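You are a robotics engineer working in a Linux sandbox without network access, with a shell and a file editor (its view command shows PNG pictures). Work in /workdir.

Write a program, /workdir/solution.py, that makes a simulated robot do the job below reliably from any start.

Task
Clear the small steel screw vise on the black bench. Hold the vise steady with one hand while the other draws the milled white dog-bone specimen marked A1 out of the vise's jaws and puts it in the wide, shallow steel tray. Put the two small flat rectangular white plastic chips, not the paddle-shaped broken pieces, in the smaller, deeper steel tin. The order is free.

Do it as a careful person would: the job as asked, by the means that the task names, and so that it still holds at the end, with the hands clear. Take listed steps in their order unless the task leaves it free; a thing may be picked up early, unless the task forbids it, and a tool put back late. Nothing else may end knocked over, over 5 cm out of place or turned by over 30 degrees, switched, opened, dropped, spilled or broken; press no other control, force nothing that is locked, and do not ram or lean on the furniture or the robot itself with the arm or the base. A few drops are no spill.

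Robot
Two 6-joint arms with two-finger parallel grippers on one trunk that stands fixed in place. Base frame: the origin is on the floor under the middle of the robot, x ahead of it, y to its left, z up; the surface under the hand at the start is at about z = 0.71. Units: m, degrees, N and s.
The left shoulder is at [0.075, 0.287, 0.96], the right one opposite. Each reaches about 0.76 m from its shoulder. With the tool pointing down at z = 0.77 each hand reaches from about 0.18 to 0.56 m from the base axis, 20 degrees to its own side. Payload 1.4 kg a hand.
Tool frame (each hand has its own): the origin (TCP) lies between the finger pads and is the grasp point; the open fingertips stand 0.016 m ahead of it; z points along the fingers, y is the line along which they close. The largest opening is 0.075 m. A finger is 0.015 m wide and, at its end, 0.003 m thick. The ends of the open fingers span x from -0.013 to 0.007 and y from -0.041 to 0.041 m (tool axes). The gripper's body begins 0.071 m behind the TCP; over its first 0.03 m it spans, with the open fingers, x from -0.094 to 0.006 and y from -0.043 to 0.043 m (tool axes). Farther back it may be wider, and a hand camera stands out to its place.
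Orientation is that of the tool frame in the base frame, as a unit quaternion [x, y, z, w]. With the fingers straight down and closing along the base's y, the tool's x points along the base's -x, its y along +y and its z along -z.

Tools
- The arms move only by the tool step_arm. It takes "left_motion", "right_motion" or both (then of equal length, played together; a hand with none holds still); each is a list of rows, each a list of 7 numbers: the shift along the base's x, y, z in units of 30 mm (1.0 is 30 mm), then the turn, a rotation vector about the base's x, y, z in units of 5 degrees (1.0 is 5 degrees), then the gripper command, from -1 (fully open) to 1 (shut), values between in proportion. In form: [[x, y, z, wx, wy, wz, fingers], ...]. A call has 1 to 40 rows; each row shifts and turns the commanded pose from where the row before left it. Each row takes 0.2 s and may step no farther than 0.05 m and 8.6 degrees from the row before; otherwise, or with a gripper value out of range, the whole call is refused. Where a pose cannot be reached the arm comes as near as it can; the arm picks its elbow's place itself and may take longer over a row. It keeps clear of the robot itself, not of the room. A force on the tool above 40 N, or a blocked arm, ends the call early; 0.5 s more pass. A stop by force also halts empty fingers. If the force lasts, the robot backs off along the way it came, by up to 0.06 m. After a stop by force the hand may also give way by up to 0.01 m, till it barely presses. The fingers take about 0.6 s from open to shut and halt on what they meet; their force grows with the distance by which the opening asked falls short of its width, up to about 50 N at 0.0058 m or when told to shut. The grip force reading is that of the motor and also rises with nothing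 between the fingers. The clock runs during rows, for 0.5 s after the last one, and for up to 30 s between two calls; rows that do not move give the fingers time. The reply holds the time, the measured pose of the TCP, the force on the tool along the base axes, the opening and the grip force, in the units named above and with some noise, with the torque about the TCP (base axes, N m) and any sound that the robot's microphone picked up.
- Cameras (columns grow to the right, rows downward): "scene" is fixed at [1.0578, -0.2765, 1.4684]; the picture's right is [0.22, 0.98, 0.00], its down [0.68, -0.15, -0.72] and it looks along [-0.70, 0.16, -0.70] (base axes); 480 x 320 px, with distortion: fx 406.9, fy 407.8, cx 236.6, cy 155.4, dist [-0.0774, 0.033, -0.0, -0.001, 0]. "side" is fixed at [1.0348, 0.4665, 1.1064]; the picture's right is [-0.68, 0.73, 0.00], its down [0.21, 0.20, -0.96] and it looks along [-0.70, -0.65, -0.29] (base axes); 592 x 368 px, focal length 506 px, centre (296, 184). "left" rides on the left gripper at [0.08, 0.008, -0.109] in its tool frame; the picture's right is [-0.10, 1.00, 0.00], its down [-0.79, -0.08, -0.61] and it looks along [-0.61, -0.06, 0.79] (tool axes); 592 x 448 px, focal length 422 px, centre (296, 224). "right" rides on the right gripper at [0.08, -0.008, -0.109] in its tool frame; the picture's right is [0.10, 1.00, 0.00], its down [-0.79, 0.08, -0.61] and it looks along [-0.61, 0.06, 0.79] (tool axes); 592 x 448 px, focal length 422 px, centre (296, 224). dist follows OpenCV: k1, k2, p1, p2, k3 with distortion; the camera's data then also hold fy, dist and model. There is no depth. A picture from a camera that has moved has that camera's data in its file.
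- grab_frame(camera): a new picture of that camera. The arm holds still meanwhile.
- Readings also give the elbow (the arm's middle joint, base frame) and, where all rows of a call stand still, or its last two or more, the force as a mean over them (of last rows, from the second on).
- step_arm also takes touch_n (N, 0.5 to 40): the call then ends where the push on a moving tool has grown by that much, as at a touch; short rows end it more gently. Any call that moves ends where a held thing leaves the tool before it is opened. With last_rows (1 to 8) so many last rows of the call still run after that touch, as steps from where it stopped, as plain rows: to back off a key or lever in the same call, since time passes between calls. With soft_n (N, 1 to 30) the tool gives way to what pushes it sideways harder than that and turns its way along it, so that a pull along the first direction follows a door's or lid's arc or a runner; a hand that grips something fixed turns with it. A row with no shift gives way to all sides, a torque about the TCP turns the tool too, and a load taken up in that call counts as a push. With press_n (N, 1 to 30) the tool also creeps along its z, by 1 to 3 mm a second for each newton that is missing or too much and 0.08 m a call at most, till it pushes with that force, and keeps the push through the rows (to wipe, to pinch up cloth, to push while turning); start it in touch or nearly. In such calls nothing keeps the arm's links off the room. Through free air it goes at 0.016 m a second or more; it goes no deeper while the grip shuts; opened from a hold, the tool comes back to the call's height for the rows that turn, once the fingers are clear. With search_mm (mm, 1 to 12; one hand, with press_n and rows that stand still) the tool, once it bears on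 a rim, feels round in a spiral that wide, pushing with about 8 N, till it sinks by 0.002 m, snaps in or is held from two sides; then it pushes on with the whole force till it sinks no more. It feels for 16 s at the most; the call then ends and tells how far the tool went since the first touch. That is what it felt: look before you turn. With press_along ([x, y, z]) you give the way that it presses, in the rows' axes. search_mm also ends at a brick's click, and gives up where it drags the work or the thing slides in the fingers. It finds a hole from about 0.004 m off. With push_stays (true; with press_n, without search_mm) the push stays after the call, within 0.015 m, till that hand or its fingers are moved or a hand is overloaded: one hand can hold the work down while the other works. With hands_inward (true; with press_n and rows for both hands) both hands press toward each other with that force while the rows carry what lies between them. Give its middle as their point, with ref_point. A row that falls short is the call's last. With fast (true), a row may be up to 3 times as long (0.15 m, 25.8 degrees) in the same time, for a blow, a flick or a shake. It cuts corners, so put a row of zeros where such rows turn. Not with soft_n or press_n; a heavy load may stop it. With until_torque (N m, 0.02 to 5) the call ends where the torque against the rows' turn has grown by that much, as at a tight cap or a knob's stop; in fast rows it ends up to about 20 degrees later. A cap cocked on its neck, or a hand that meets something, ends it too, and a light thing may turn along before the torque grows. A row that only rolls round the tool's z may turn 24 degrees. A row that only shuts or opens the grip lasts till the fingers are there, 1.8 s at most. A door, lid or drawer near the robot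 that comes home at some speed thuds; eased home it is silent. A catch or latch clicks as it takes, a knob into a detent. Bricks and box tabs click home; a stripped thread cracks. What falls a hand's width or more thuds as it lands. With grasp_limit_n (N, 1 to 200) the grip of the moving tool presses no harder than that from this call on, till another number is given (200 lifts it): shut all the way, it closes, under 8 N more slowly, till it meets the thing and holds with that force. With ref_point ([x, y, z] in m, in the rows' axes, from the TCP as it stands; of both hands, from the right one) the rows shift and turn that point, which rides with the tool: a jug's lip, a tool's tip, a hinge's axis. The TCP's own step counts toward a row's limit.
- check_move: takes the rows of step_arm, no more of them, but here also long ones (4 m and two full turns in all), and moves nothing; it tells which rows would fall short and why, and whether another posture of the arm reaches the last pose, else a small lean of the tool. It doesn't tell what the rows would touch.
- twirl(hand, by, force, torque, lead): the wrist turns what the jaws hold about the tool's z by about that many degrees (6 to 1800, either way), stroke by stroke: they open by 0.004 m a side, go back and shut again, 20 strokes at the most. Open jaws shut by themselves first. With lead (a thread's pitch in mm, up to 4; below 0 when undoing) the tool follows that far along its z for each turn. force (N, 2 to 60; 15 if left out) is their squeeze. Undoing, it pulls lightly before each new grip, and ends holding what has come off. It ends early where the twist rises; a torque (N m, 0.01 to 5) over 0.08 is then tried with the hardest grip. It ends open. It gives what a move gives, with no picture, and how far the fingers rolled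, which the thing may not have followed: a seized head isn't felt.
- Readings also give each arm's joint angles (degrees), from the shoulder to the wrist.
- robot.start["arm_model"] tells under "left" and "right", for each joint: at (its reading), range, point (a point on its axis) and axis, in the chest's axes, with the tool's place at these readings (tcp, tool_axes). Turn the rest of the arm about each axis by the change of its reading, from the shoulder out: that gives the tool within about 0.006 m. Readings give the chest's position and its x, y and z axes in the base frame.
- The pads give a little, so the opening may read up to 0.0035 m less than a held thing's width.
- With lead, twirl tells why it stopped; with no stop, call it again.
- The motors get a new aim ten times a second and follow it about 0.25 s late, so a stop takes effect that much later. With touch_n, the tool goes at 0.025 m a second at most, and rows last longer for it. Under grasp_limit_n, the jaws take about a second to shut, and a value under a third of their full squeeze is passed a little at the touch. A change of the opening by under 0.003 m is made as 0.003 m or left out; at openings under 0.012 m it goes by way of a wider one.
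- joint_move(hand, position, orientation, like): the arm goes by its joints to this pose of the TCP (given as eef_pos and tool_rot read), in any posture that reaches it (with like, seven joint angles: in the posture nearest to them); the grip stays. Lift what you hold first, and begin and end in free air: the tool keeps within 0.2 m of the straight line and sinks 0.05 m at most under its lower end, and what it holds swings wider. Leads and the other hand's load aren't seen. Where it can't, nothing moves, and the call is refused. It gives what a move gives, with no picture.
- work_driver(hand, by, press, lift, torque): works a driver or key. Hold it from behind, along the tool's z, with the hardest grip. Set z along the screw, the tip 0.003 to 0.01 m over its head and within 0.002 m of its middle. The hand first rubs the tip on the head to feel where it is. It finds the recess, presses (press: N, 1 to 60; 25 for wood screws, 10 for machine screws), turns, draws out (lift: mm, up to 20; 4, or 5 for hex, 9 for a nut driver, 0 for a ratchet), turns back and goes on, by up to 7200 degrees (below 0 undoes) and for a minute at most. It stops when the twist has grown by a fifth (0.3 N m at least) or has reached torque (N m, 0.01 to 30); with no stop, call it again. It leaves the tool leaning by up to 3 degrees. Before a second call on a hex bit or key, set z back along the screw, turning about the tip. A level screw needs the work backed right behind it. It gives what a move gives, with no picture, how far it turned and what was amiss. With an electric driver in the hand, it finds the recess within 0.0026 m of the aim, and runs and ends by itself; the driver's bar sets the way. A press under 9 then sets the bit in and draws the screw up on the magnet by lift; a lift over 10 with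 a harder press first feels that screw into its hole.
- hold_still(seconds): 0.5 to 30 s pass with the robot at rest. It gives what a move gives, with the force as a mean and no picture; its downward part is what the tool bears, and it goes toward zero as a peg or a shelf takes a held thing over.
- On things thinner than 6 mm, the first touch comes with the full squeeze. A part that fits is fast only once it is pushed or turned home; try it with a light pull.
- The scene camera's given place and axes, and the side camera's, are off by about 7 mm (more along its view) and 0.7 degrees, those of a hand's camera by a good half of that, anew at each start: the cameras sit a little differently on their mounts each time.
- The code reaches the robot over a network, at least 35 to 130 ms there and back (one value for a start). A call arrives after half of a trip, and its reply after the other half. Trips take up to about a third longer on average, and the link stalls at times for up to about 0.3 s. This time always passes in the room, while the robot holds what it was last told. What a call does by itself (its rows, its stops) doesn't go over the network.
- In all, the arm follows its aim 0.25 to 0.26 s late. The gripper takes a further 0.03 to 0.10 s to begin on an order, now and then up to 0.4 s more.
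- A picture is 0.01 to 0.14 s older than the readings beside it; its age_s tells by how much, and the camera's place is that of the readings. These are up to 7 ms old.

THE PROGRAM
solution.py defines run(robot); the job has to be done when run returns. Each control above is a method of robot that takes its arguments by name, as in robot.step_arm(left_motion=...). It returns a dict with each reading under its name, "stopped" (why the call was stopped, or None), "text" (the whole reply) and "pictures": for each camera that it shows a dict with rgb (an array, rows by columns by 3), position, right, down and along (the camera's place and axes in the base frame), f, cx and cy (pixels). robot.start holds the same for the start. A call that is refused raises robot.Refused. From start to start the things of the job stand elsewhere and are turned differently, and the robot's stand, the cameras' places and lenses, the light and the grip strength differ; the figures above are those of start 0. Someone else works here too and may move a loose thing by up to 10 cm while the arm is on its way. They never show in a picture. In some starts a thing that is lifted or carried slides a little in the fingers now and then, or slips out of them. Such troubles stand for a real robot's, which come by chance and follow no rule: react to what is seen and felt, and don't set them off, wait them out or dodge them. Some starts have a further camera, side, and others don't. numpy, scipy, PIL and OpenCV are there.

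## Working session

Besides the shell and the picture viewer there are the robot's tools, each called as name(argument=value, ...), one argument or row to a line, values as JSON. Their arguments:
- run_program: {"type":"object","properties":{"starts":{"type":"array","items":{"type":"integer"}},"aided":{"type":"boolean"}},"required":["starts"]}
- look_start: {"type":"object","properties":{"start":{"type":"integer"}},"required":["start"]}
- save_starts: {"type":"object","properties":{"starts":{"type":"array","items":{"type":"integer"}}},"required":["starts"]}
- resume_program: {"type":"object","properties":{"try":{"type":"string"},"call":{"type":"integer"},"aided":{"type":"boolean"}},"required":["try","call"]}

Start 0 reads:
clock: 0.0
left_eef_pos: [0.2567, 0.0953, 1.0057]
left_tool_rot: [0.001, 1.0, 0.003, 0.002]
left_contact_force: [0.0, 0.3, -0.5]
left_ft_torque: [0.02, -0.01, -0.02]
left_grip_width: 0.0749
left_gripper_force: 0.1
left_joint angles: [40.6, 9.8, 0.0, 88.1, 82.1, 90.3, 40.5]
left_elbow: [0.109, 0.258, 1.2201]
right_eef_pos: [0.3673, -0.2214, 0.9515]
right_tool_rot: [0.001, 1.0, 0.004, 0.002]
right_contact_force: [0.4, -0.3, 1.3]
right_ft_torque: [-0.02, 0.02, 0.0]
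right_grip_width: 0.0749
right_gripper_force: 0.0
right_joint angles: [12.5, 19.3, 0.0, 88.4, 72.1, 89.7, 12.6]
right_elbow: [0.165, -0.2769, 1.2089]
chest position: [-0.0, -0.0001, 0.96]
chest axes: [[1.0, -0.0002, 0.0], [0.0002, 1.0, 0.0], [0.0, 0.0, 1.0]]
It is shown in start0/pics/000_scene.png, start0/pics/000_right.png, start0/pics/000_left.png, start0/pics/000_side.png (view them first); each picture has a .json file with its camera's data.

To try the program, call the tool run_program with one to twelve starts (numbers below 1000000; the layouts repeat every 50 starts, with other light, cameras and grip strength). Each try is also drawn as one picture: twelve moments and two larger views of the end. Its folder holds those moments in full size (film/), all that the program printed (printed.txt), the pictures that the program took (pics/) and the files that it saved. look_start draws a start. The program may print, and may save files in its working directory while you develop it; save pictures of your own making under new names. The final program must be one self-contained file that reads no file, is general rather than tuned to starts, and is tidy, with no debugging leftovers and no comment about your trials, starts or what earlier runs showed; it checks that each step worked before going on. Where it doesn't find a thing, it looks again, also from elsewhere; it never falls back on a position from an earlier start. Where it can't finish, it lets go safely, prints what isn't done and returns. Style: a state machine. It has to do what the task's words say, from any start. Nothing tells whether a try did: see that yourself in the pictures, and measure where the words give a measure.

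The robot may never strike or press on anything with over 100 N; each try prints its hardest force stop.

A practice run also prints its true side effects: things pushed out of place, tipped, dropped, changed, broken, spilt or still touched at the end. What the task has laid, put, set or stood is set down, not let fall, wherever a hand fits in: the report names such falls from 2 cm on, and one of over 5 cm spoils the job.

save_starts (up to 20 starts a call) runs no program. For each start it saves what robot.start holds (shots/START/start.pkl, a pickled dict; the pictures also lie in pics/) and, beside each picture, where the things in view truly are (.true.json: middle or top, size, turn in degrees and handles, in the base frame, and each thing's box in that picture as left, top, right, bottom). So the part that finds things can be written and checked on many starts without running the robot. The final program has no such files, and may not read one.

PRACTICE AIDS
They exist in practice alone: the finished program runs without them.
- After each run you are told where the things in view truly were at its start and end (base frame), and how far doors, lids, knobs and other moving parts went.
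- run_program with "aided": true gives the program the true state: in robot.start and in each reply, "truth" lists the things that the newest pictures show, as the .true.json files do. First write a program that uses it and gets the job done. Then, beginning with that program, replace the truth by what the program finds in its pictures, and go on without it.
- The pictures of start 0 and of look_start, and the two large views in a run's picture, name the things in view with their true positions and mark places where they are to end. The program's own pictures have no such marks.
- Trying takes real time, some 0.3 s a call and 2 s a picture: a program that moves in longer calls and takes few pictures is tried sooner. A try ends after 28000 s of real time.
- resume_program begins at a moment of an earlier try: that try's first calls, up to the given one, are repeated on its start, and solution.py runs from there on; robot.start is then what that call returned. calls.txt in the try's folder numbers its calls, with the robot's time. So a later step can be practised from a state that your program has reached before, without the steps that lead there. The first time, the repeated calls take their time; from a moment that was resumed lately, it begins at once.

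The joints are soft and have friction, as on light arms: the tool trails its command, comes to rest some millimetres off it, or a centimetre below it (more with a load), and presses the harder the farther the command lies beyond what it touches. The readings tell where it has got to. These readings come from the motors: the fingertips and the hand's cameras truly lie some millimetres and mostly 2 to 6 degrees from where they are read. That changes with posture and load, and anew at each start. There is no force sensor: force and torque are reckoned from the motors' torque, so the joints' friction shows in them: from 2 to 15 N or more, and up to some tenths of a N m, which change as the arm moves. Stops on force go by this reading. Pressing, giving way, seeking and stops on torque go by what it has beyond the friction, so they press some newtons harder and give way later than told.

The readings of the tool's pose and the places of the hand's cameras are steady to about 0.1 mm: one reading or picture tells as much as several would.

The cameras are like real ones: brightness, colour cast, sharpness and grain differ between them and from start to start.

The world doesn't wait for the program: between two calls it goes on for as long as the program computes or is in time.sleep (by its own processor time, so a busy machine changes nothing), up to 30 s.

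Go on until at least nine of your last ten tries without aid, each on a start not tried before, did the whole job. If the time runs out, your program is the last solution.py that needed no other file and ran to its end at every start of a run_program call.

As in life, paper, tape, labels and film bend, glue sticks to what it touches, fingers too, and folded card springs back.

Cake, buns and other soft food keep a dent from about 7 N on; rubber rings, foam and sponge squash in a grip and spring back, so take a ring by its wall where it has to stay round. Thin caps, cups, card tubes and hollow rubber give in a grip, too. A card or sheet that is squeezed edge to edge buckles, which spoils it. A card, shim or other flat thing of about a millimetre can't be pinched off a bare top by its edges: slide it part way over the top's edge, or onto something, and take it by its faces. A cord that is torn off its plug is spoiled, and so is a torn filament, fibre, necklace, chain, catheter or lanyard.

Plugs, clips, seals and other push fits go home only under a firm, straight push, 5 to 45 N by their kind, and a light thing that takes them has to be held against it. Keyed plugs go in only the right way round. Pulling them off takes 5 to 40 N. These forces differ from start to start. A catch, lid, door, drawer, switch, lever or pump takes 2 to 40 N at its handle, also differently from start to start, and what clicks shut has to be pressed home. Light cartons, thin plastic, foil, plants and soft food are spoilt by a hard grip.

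```bash
cd /workdir; ls -laR . | head -50; cat start0/pics/*.json; nproc; free -g; python3 -V; pip list 2>/dev/null
```

```text
.:
total 16
drwxr-xr-x  4 agent agent 4096 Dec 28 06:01 .
drwxr-xr-x 22 root  root  4096 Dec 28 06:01 ..
drwxr-xr-x  2 agent agent 4096 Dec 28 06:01 pics
drwxr-xr-x  3 agent agent 4096 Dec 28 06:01 start0

./pics:
total 8
drwxr-xr-x 2 agent agent 4096 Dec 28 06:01 .
drwxr-xr-x 4 agent agent 4096 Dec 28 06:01 ..

./start0:
total 12
drwxr-xr-x 3 agent agent 4096 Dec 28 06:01 .
drwxr-xr-x 4 agent agent 4096 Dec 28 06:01 ..
drwxr-xr-x 2 agent agent 4096 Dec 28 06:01 pics

./start0/pics:
total 1312
drwxr-xr-x 2 agent agent   4096 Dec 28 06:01 .
drwxr-xr-x 3 agent agent   4096 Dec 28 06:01 ..
-rw-r--r-- 1 agent agent    198 Jan  1  1970 000_left.json
-rw-r--r-- 1 agent agent 402126 Jan  1  1970 000_left.png
-rw-r--r-- 1 agent agent    198 Jan  1  1970 000_right.json
-rw-r--r-- 1 agent agent 363337 Jan  1  1970 000_right.png
-rw-r--r-- 1 agent agent    272 Jan  1  1970 000_scene.json
-rw-r--r-- 1 agent agent 224690 Jan  1  1970 000_scene.png
-rw-r--r-- 1 agent agent    198 Jan  1  1970 000_side.json
-rw-r--r-- 1 agent agent 320384 Jan  1  1970 000_side.png
{"position": [0.1751, 0.1029, 1.1144], "right": [0.0999, 0.995, 0.0053], "down": [0.7846, -0.0821, 0.6146], "along": [0.6119, -0.0573, -0.7889], "f": 421.8, "cx": 296.0, "cy": 224.0, "age_s": 0.029}{"position": [0.2864, -0.2306, 1.0598], "right": [-0.0947, 0.9955, 0.0065], "down": [0.7858, 0.0708, 0.6144], "along": [0.6112, 0.0633, -0.789], "f": 421.8, "cx": 296.0, "cy": 224.0, "age_s": 0.028}{"position": [1.0578, -0.2765, 1.4684], "right": [0.2215, 0.9752, 0.0], "down": [0.6784, -0.1541, -0.7184], "along": [-0.7005, 0.1591, -0.6957], "f": 406.9, "cx": 236.6, "cy": 155.4, "fy": 407.8, "dist": [-0.0774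, 0.033, -0.0, -0.001, 0], "model": "radial", "age_s": 0.05}{"position": [1.0348, 0.4665, 1.1064], "right": [-0.6794, 0.7338, 0.0], "down": [0.2141, 0.1982, -0.9565], "along": [-0.7019, -0.6498, -0.2918], "f": 505.5, "cx": 296.0, "cy": 184.0, "age_s": 0.038}2
               total        used        free      shared  buff/cache   available
Mem:               3           0           3           0           0           3
Swap:              0           0           0
Python 3.13.15
```

View /workdir/start0/pics/000_scene.png

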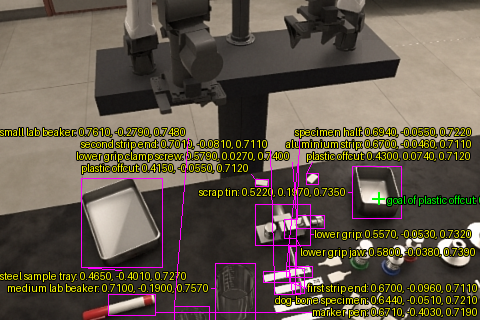

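View /workdir/start0/pics/000_right.png

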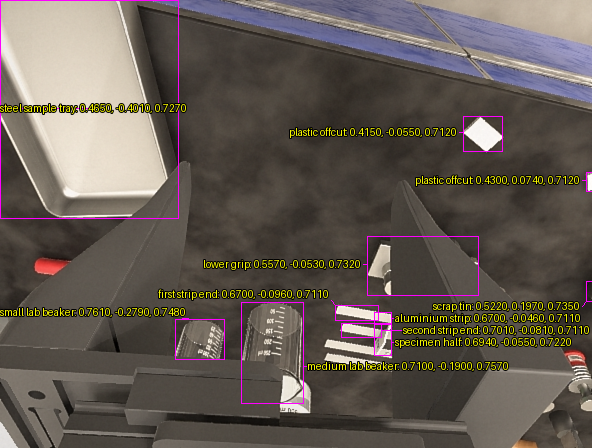

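View /workdir/start0/pics/000_left.png

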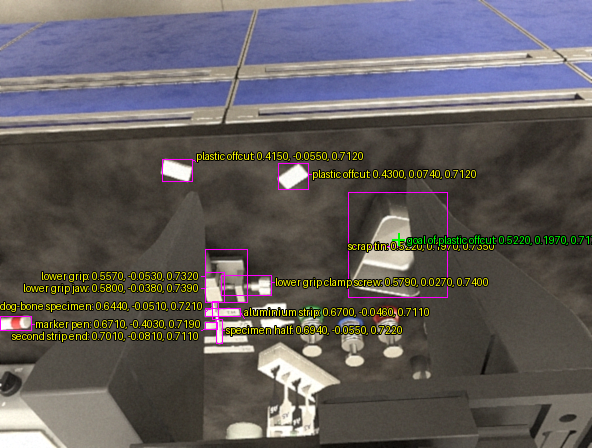

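View /workdir/start0/pics/000_side.png

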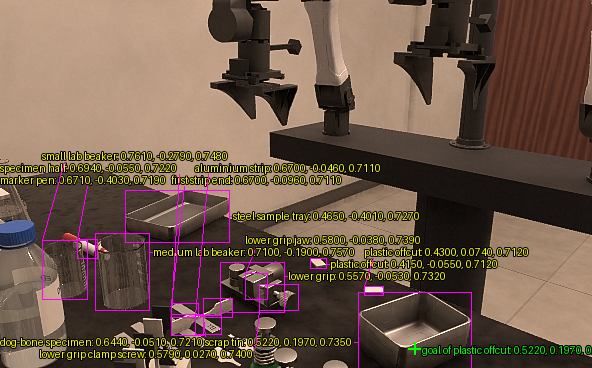

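save_starts(
  starts=[0,1,2,3,4,5,6,7,8,9,10,11,12,13,14,15,16,17,18,19],
)

```text
shots/0: start.pkl, pics/000_scene.true.json, pics/000_right.true.json, pics/000_left.true.json, pics/000_side.true.json
shots/1: start.pkl, pics/000_scene.true.json, pics/000_right.true.json, pics/000_left.true.json, pics/000_side.true.json
shots/2: start.pkl, pics/000_scene.true.json, pics/000_right.true.json, pics/000_left.true.json, pics/000_side.true.json
shots/3: start.pkl, pics/000_scene.true.json, pics/000_right.true.json, pics/000_left.true.json, pics/000_side.true.json
shots/4: start.pkl, pics/000_scene.true.json, pics/000_right.true.json, pics/000_left.true.json, pics/000_side.true.json
shots/5: start.pkl, pics/000_scene.true.json, pics/000_right.true.json, pics/000_left.true.json, pics/000_side.true.json
shots/6: start.pkl, pics/000_scene.true.json, pics/000_right.true.json, pics/000_left.true.json, pics/000_side.true.json
shots/7: start.pkl, pics/000_scene.true.json, pics/000_right.true.json, pics/000_left.true.json, pics/000_side.true.json
shots/8: start.pkl, pics/000_scene.true.json, pics/000_right.true.json, pics/000_left.true.json, pics/000_side.true.json
shots/9: start.pkl, pics/000_scene.true.json, pics/000_right.true.json, pics/000_left.true.json, pics/000_side.true.json
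shots/10: start.pkl, pics/000_scene.true.json, pics/000_right.true.json, pics/000_left.true.json, pics/000_side.true.json
shots/11: start.pkl, pics/000_scene.true.json, pics/000_right.true.json, pics/000_left.true.json, pics/000_side.true.json
shots/12: start.pkl, pics/000_scene.true.json, pics/000_right.true.json, pics/000_left.true.json, pics/000_side.true.json
shots/13: start.pkl, pics/000_scene.true.json, pics/000_right.true.json, pics/000_left.true.json, pics/000_side.true.json
shots/14: start.pkl, pics/000_scene.true.json, pics/000_right.true.json, pics/000_left.true.json, pics/000_side.true.json
shots/15: start.pkl, pics/000_scene.true.json, pics/000_right.true.json, pics/000_left.true.json, pics/000_side.true.json
shots/16: start.pkl, pics/000_scene.true.json, pics/000_right.true.json, pics/000_left.true.json, pics/000_side.true.json
shots/17: start.pkl, pics/000_scene.true.json, pics/000_right.true.json, pics/000_left.true.json, pics/000_side.true.json
shots/18: start.pkl, pics/000_scene.true.json, pics/000_right.true.json, pics/000_left.true.json, pics/000_side.true.json
shots/19: start.pkl, pics/000_scene.true.json, pics/000_right.true.json, pics/000_left.true.json, pics/000_side.true.json
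```

```bash
cd /workdir; ls -R shots/0; cat shots/0/pics/000_scene.true.json | python3 -m json.tool --compact | head -c 6000; echo; python3 -c "
import pickle
s=pickle.load(open('shots/0/start.pkl','rb'))
for k,v in s.items():
    if k=='pictures':
        for c,p in v.items():
            print(c,{a:(b if a!='rgb' else b.shape) for a,b in p.items()})
    else: print(k,repr(v))
"; python3 -c "import cv2,scipy,numpy,PIL;print(cv2.__version__,scipy.__version__,numpy.__version__,PIL.__version__)"; python3 -c "import torch"; python3 -c "import matplotlib"; python3 -c "import sklearn"; which gcc g++ cc
```

```text
shots/0:
pics
start.pkl

shots/0/pics:
000_left.json
000_left.png
000_left.true.json
000_right.json
000_right.png
000_right.true.json
000_scene.json
000_scene.png
000_scene.true.json
000_side.json
000_side.png
000_side.true.json
{"time_s":0.0,"things":[{"name":"lower grip","centre":[0.557,-0.053,0.732],"size":[0.109,0.045,0.074],"yaw":-90.0,"tilt":90,"foot_top_z":[0.71,0.755],"box":[255,204,310,245]},{"name":"dog-bone specimen","centre":[0.644,-0.051,0.721],"size":[0.002,0.02,0.05],"yaw":-94.0,"tilt":89,"foot_top_z":[0.71,0.731],"box":[289,246,296,268]},{"name":"steel sample tray","centre":[0.465,-0.401,0.727],"size":[0.2,0.13,0.035],"yaw":15.0,"tilt":0,"foot_top_z":[0.71,0.745],"box":[81,178,162,267]},{"name":"plastic offcut","centre":[0.415,-0.055,0.712],"size":[0.03,0.018,0.004],"yaw":65.0,"tilt":0,"foot_top_z":[0.71,0.714],"box":[255,179,268,186]},{"name":"scrap tin","centre":[0.522,0.197,0.735],"size":[0.12,0.09,0.05],"yaw":163.0,"tilt":0,"foot_top_z":[0.71,0.76],"box":[352,166,401,218]},{"name":"plastic offcut","centre":[0.43,0.074,0.712],"size":[0.03,0.018,0.004],"yaw":125.0,"tilt":0,"foot_top_z":[0.71,0.714],"box":[306,173,318,184]},{"name":"lower grip jaw","centre":[0.58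,-0.038,0.739],"moves":"slides","axis":[0.0,-1.0,0.0],"now":0.002,"shut_open":[0.0,0.006],"box":[284,219,296,238]},{"name":"lower grip clamp screw","centre":[0.579,0.027,0.74],"handles":[[0.579,0.03,0.74]],"moves":"turns","axis":[0.0,-1.0,0.0],"pivot":[0.579,0.03,0.74],"now":480.0,"shut_open":[0.0,1320.0],"box":[296,215,324,228]},{"name":"medium lab beaker","centre":[0.71,-0.19,0.757],"size":[0.075,0.071,0.095],"yaw":-80.0,"tilt":0,"foot_top_z":[0.71,0.805],"box":[215,263,255,321]},{"name":"first strip end","centre":[0.67,-0.096,0.711],"moves":"turns","axis":[-1.0,0.0,0.0],"pivot":[0.67,-0.071,0.711],"now":0.0,"shut_open":[0.0,90.0],"box":[263,271,289,282]},{"name":"marker pen","centre":[0.671,-0.403,0.719],"size":[0.018,0.017,0.121],"yaw":-176.0,"tilt":90,"foot_top_z":[0.708,0.729],"box":[108,294,155,315]},{"name":"aluminium strip","centre":[0.67,-0.046,0.711],"size":[0.05,0.015,0.002],"yaw":-90.0,"tilt":0,"foot_top_z":[0.71,0.712],"box":[286,266,312,277]},{"name":"second strip end","centre":[0.701,-0.081,0.711],"moves":"turns","axis":[-1.0,0.0,0.0],"pivot":[0.701,-0.056,0.711],"now":0.0,"shut_open":[0.0,90.0],"box":[274,282,300,294]},{"name":"specimen half","centre":[0.694,-0.055,0.722],"size":[0.002,0.02,0.05],"yaw":-94.0,"tilt":89,"foot_top_z":[0.711,0.732],"box":[295,268,304,293]},{"name":"small lab beaker","centre":[0.761,-0.279,0.748],"size":[0.06,0.057,0.076],"yaw":-120.0,"tilt":0,"foot_top_z":[0.71,0.786],"box":[174,306,209,325]}]}

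stopped None
text 'clock: 0.0\nleft_eef_pos: [0.2567, 0.0953, 1.0057]\nleft_tool_rot: [0.001, 1.0, 0.003, 0.002]\nleft_contact_force: [0.0, 0.3, -0.5]\nleft_ft_torque: [0.02, -0.01, -0.02]\nleft_grip_width: 0.0749\nleft_gripper_force: 0.1\nleft_joint angles: [40.6, 9.8, 0.0, 88.1, 82.1, 90.3, 40.5]\nleft_elbow: [0.109, 0.258, 1.2201]\nright_eef_pos: [0.3673, -0.2214, 0.9515]\nright_tool_rot: [0.001, 1.0, 0.004, 0.002]\nright_contact_force: [0.4, -0.3, 1.3]\nright_ft_torque: [-0.02, 0.02, 0.0]\nright_grip_width: 0.0749\nright_gripper_force: 0.0\nright_joint angles: [12.5, 19.3, 0.0, 88.4, 72.1, 89.7, 12.6]\nright_elbow: [0.165, -0.2769, 1.2089]\nchest position: [-0.0, -0.0001, 0.96]\nchest axes: [[1.0, -0.0002, 0.0], [0.0002, 1.0, 0.0], [0.0, 0.0, 1.0]]'
clock 0.0
left_eef_pos [0.2567, 0.0953, 1.0057]
left_tool_rot [0.001, 1.0, 0.003, 0.002]
left_contact_force [0.0, 0.3, -0.5]
left_ft_torque [0.02, -0.01, -0.02]
left_grip_width 0.0749
left_gripper_force 0.1
left_joint angles [40.6, 9.8, 0.0, 88.1, 82.1, 90.3, 40.5]
left_elbow [0.109, 0.258, 1.2201]
right_eef_pos [0.3673, -0.2214, 0.9515]
right_tool_rot [0.001, 1.0, 0.004, 0.002]
right_contact_force [0.4, -0.3, 1.3]
right_ft_torque [-0.02, 0.02, 0.0]
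right_grip_width 0.0749
right_gripper_force 0.0
right_joint angles [12.5, 19.3, 0.0, 88.4, 72.1, 89.7, 12.6]
right_elbow [0.165, -0.2769, 1.2089]
chest position [-0.0, -0.0001, 0.96]
chest axes [[1.0, -0.0002, 0.0], [0.0002, 1.0, 0.0], [0.0, 0.0, 1.0]]
scene {'position': array([ 1.0578, -0.2765,  1.4684]), 'right': array([0.2215, 0.9752, 0.    ]), 'down': array([ 0.6784, -0.1541, -0.7184]), 'along': array([-0.7005,  0.1591, -0.6957]), 'f': 406.9, 'cx': 236.6, 'cy': 155.4, 'fy': 407.8, 'dist': array([-0.0774,  0.033 , -0.    , -0.001 ,  0.    ]), 'model': 'radial', 'age_s': 0.05, 'rgb': (320, 480, 3)}
right {'position': array([ 0.2864, -0.2306,  1.0598]), 'right': array([-0.0947,  0.9955,  0.0065]), 'down': array([0.7858, 0.0708, 0.6144]), 'along': array([ 0.6112,  0.0633, -0.789 ]), 'f': 421.8, 'cx': 296.0, 'cy': 224.0, 'age_s': 0.028, 'rgb': (448, 592, 3)}
left {'position': array([0.1751, 0.1029, 1.1144]), 'right': array([0.0999, 0.995 , 0.0053]), 'down': array([ 0.7846, -0.0821,  0.6146]), 'along': array([ 0.6119, -0.0573, -0.7889]), 'f': 421.8, 'cx': 296.0, 'cy': 224.0, 'age_s': 0.029, 'rgb': (448, 592, 3)}
side {'position': array([1.0348, 0.4665, 1.1064]), 'right': array([-0.6794,  0.7338,  0.    ]), 'down': array([ 0.2141,  0.1982, -0.9565]), 'along': array([-0.7019, -0.6498, -0.2918]), 'f': 505.5, 'cx': 296.0, 'cy': 184.0, 'age_s': 0.038, 'rgb': (368, 592, 3)}
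arm_model {'left': {'at': [40.59, 9.8, 0.0, 88.06, 82.12, 90.35, 40.46], 'range': [[-148.0, 173.0], [-88.0, 118.0], [0.0, 0.0], [2.0, 175.0], [-88.0, 88.0], [2.0, 178.0], [-118.0, 118.0]], 'point': [[0.06, 0.3, -0.0409], [0.0752, 0.287, 0.0], [0.0752, 0.287, 0.0], [0.1093, 0.2577, 0.2601], [0.2998, 0.0945, 0.2861], [0.3299, 0.0688, 0.2121], [0.3, 0.0946, 0.1768]], 'axis': [[0.0, 0.0, -1.0], [0.6506, 0.7594, 0.0], [0.0, 0.0, 0.0], [0.6506, 0.7594, 0.0], [0.6506, 0.7594, 0.0], [0.7594, -0.6506, 0.0004], [-0.0042, -0.0044, 1.0]], 'slides': [False, False, False, False, False, False, False], 'tcp': [0.2566, 0.0953, 0.0456], 'tool_axes': [[-1.0, 0.0022, -0.0042], [0.0022, 1.0, 0.0044], [0.0042, 0.0044, -1.0]]}, 'right': {'at': [12.45, 19.32, 0.0, 88.35, 72.09, 89.69, 12.58], 'range': [[-148.0, 173.0], [-88.0, 118.0], [0.0, 0.0], [2.0, 175.0], [-88.0, 88.0], [2.0, 178.0], [-118.0, 118.0]], 'point': [[0.06, -0.3, -0.0409], [0.0795, -0.2957, 0.0], [0.0795, -0.2957, 0.0], [0.1648, -0.2768, 0.2491], [0.4106, -0.2226, 0.2319], [0.4494, -0.214, 0.1581], [0.411, -0.2223, 0.1226]], 'axis': [[0.0, 0.0, 1.0], [-0.2156, 0.9765, 0.0], [0.0, 0.0, 0.0], [-0.2156, 0.9765, 0.0], [-0.2156, 0.9765, 0.0], [-0.9765, -0.2156, -0.0041], [0.0028, 0.0062, -1.0]], 'slides': [False, False, False, False, False, False, False], 'tcp': [0.3673, -0.2214, -0.0085], 'tool_axes': [[-1.0, 0.0023, -0.0028], [0.0023, 1.0, 0.0062], [0.0028, 0.0062, -1.0]]}}
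4.12.0 1.16.1 2.3.5 12.3.0Traceback (most recent call last):
  File "<string>", line 1, in <module>
    import torch
ModuleNotFoundError: No module named 'torch'
Traceback (most recent call last):
  File "<string>", line 1, in <module>
    import matplotlib
ModuleNotFoundError: No module named 'matplotlib'
Traceback (most recent call last):
  File "<string>", line 1, in <module>
    import sklearn
ModuleNotFoundError: No module named 'sklearn'
which: no gcc in (/usr/local/sbin:/usr/local/bin:/usr/sbin:/usr/bin:/sbin:/bin)
which: no g++ in (/usr/local/sbin:/usr/local/bin:/usr/sbin:/usr/bin:/sbin:/bin)
which: no cc in (/usr/local/sbin:/usr/local/bin:/usr/sbin:/usr/bin:/sbin:/bin)
```

save_starts(
  starts=[20,21,22,23,24,25,26,27,28,29],
)

```text
shots/20: start.pkl, pics/000_scene.true.json, pics/000_right.true.json, pics/000_left.true.json, pics/000_side.true.json
shots/21: start.pkl, pics/000_scene.true.json, pics/000_right.true.json, pics/000_left.true.json, pics/000_side.true.json
shots/22: start.pkl, pics/000_scene.true.json, pics/000_right.true.json, pics/000_left.true.json, pics/000_side.true.json
shots/23: start.pkl, pics/000_scene.true.json, pics/000_right.true.json, pics/000_left.true.json, pics/000_side.true.json
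shots/24: start.pkl, pics/000_scene.true.json, pics/000_right.true.json, pics/000_left.true.json, pics/000_side.true.json
shots/25: start.pkl, pics/000_scene.true.json, pics/000_right.true.json, pics/000_left.true.json, pics/000_side.true.json
shots/26: start.pkl, pics/000_scene.true.json, pics/000_right.true.json, pics/000_left.true.json, pics/000_side.true.json
shots/27: start.pkl, pics/000_scene.true.json, pics/000_right.true.json, pics/000_left.true.json, pics/000_side.true.json
shots/28: start.pkl, pics/000_scene.true.json, pics/000_right.true.json, pics/000_left.true.json, pics/000_side.true.json
shots/29: start.pkl, pics/000_scene.true.json, pics/000_right.true.json, pics/000_left.true.json, pics/000_side.true.json
```

```bash
cd /workdir; mkdir -p v tools; cat > tools/mont.py <<'E'
import sys,cv2,numpy as np
def mont(ims,cols,scale=1.0,labels=None):
    ims=[cv2.resize(i,None,fx=scale,fy=scale,interpolation=cv2.INTER_CUBIC if scale>1 else cv2.INTER_AREA) if scale!=1 else i.copy() for i in ims]
    h=max(i.shape[0] for i in ims);w=max(i.shape[1] for i in ims)
    rows=(len(ims)+cols-1)//cols
    M=np.zeros((rows*h,cols*w,3),np.uint8)
    for k,i in enumerate(ims):
        if labels: cv2.putText(i,str(labels[k]),(4,16),0,0.55,(0,255,255),1,cv2.LINE_AA)
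        M[k//cols*h:k//cols*h+i.shape[0],k%cols*w:k%cols*w+i.shape[1]]=i
    return M
if __name__=='__main__':
    out,cols,scale=sys.argv[1],int(sys.argv[2]),float(sys.argv[3])
    fs=sys.argv[4:]
    cv2.imwrite(out,mont([cv2.imread(f) for f in fs],cols,scale,[f.replace('/pics','')[-28:] for f in fs]))
E
python3 tools/mont.py v/a.png 2 1.6 shots/0/pics/000_{scene,side,left,right}.png
python3 tools/mont.py v/b.png 4 1 shots/{1..16}/pics/000_scene.png
```

```text
(no output)
```

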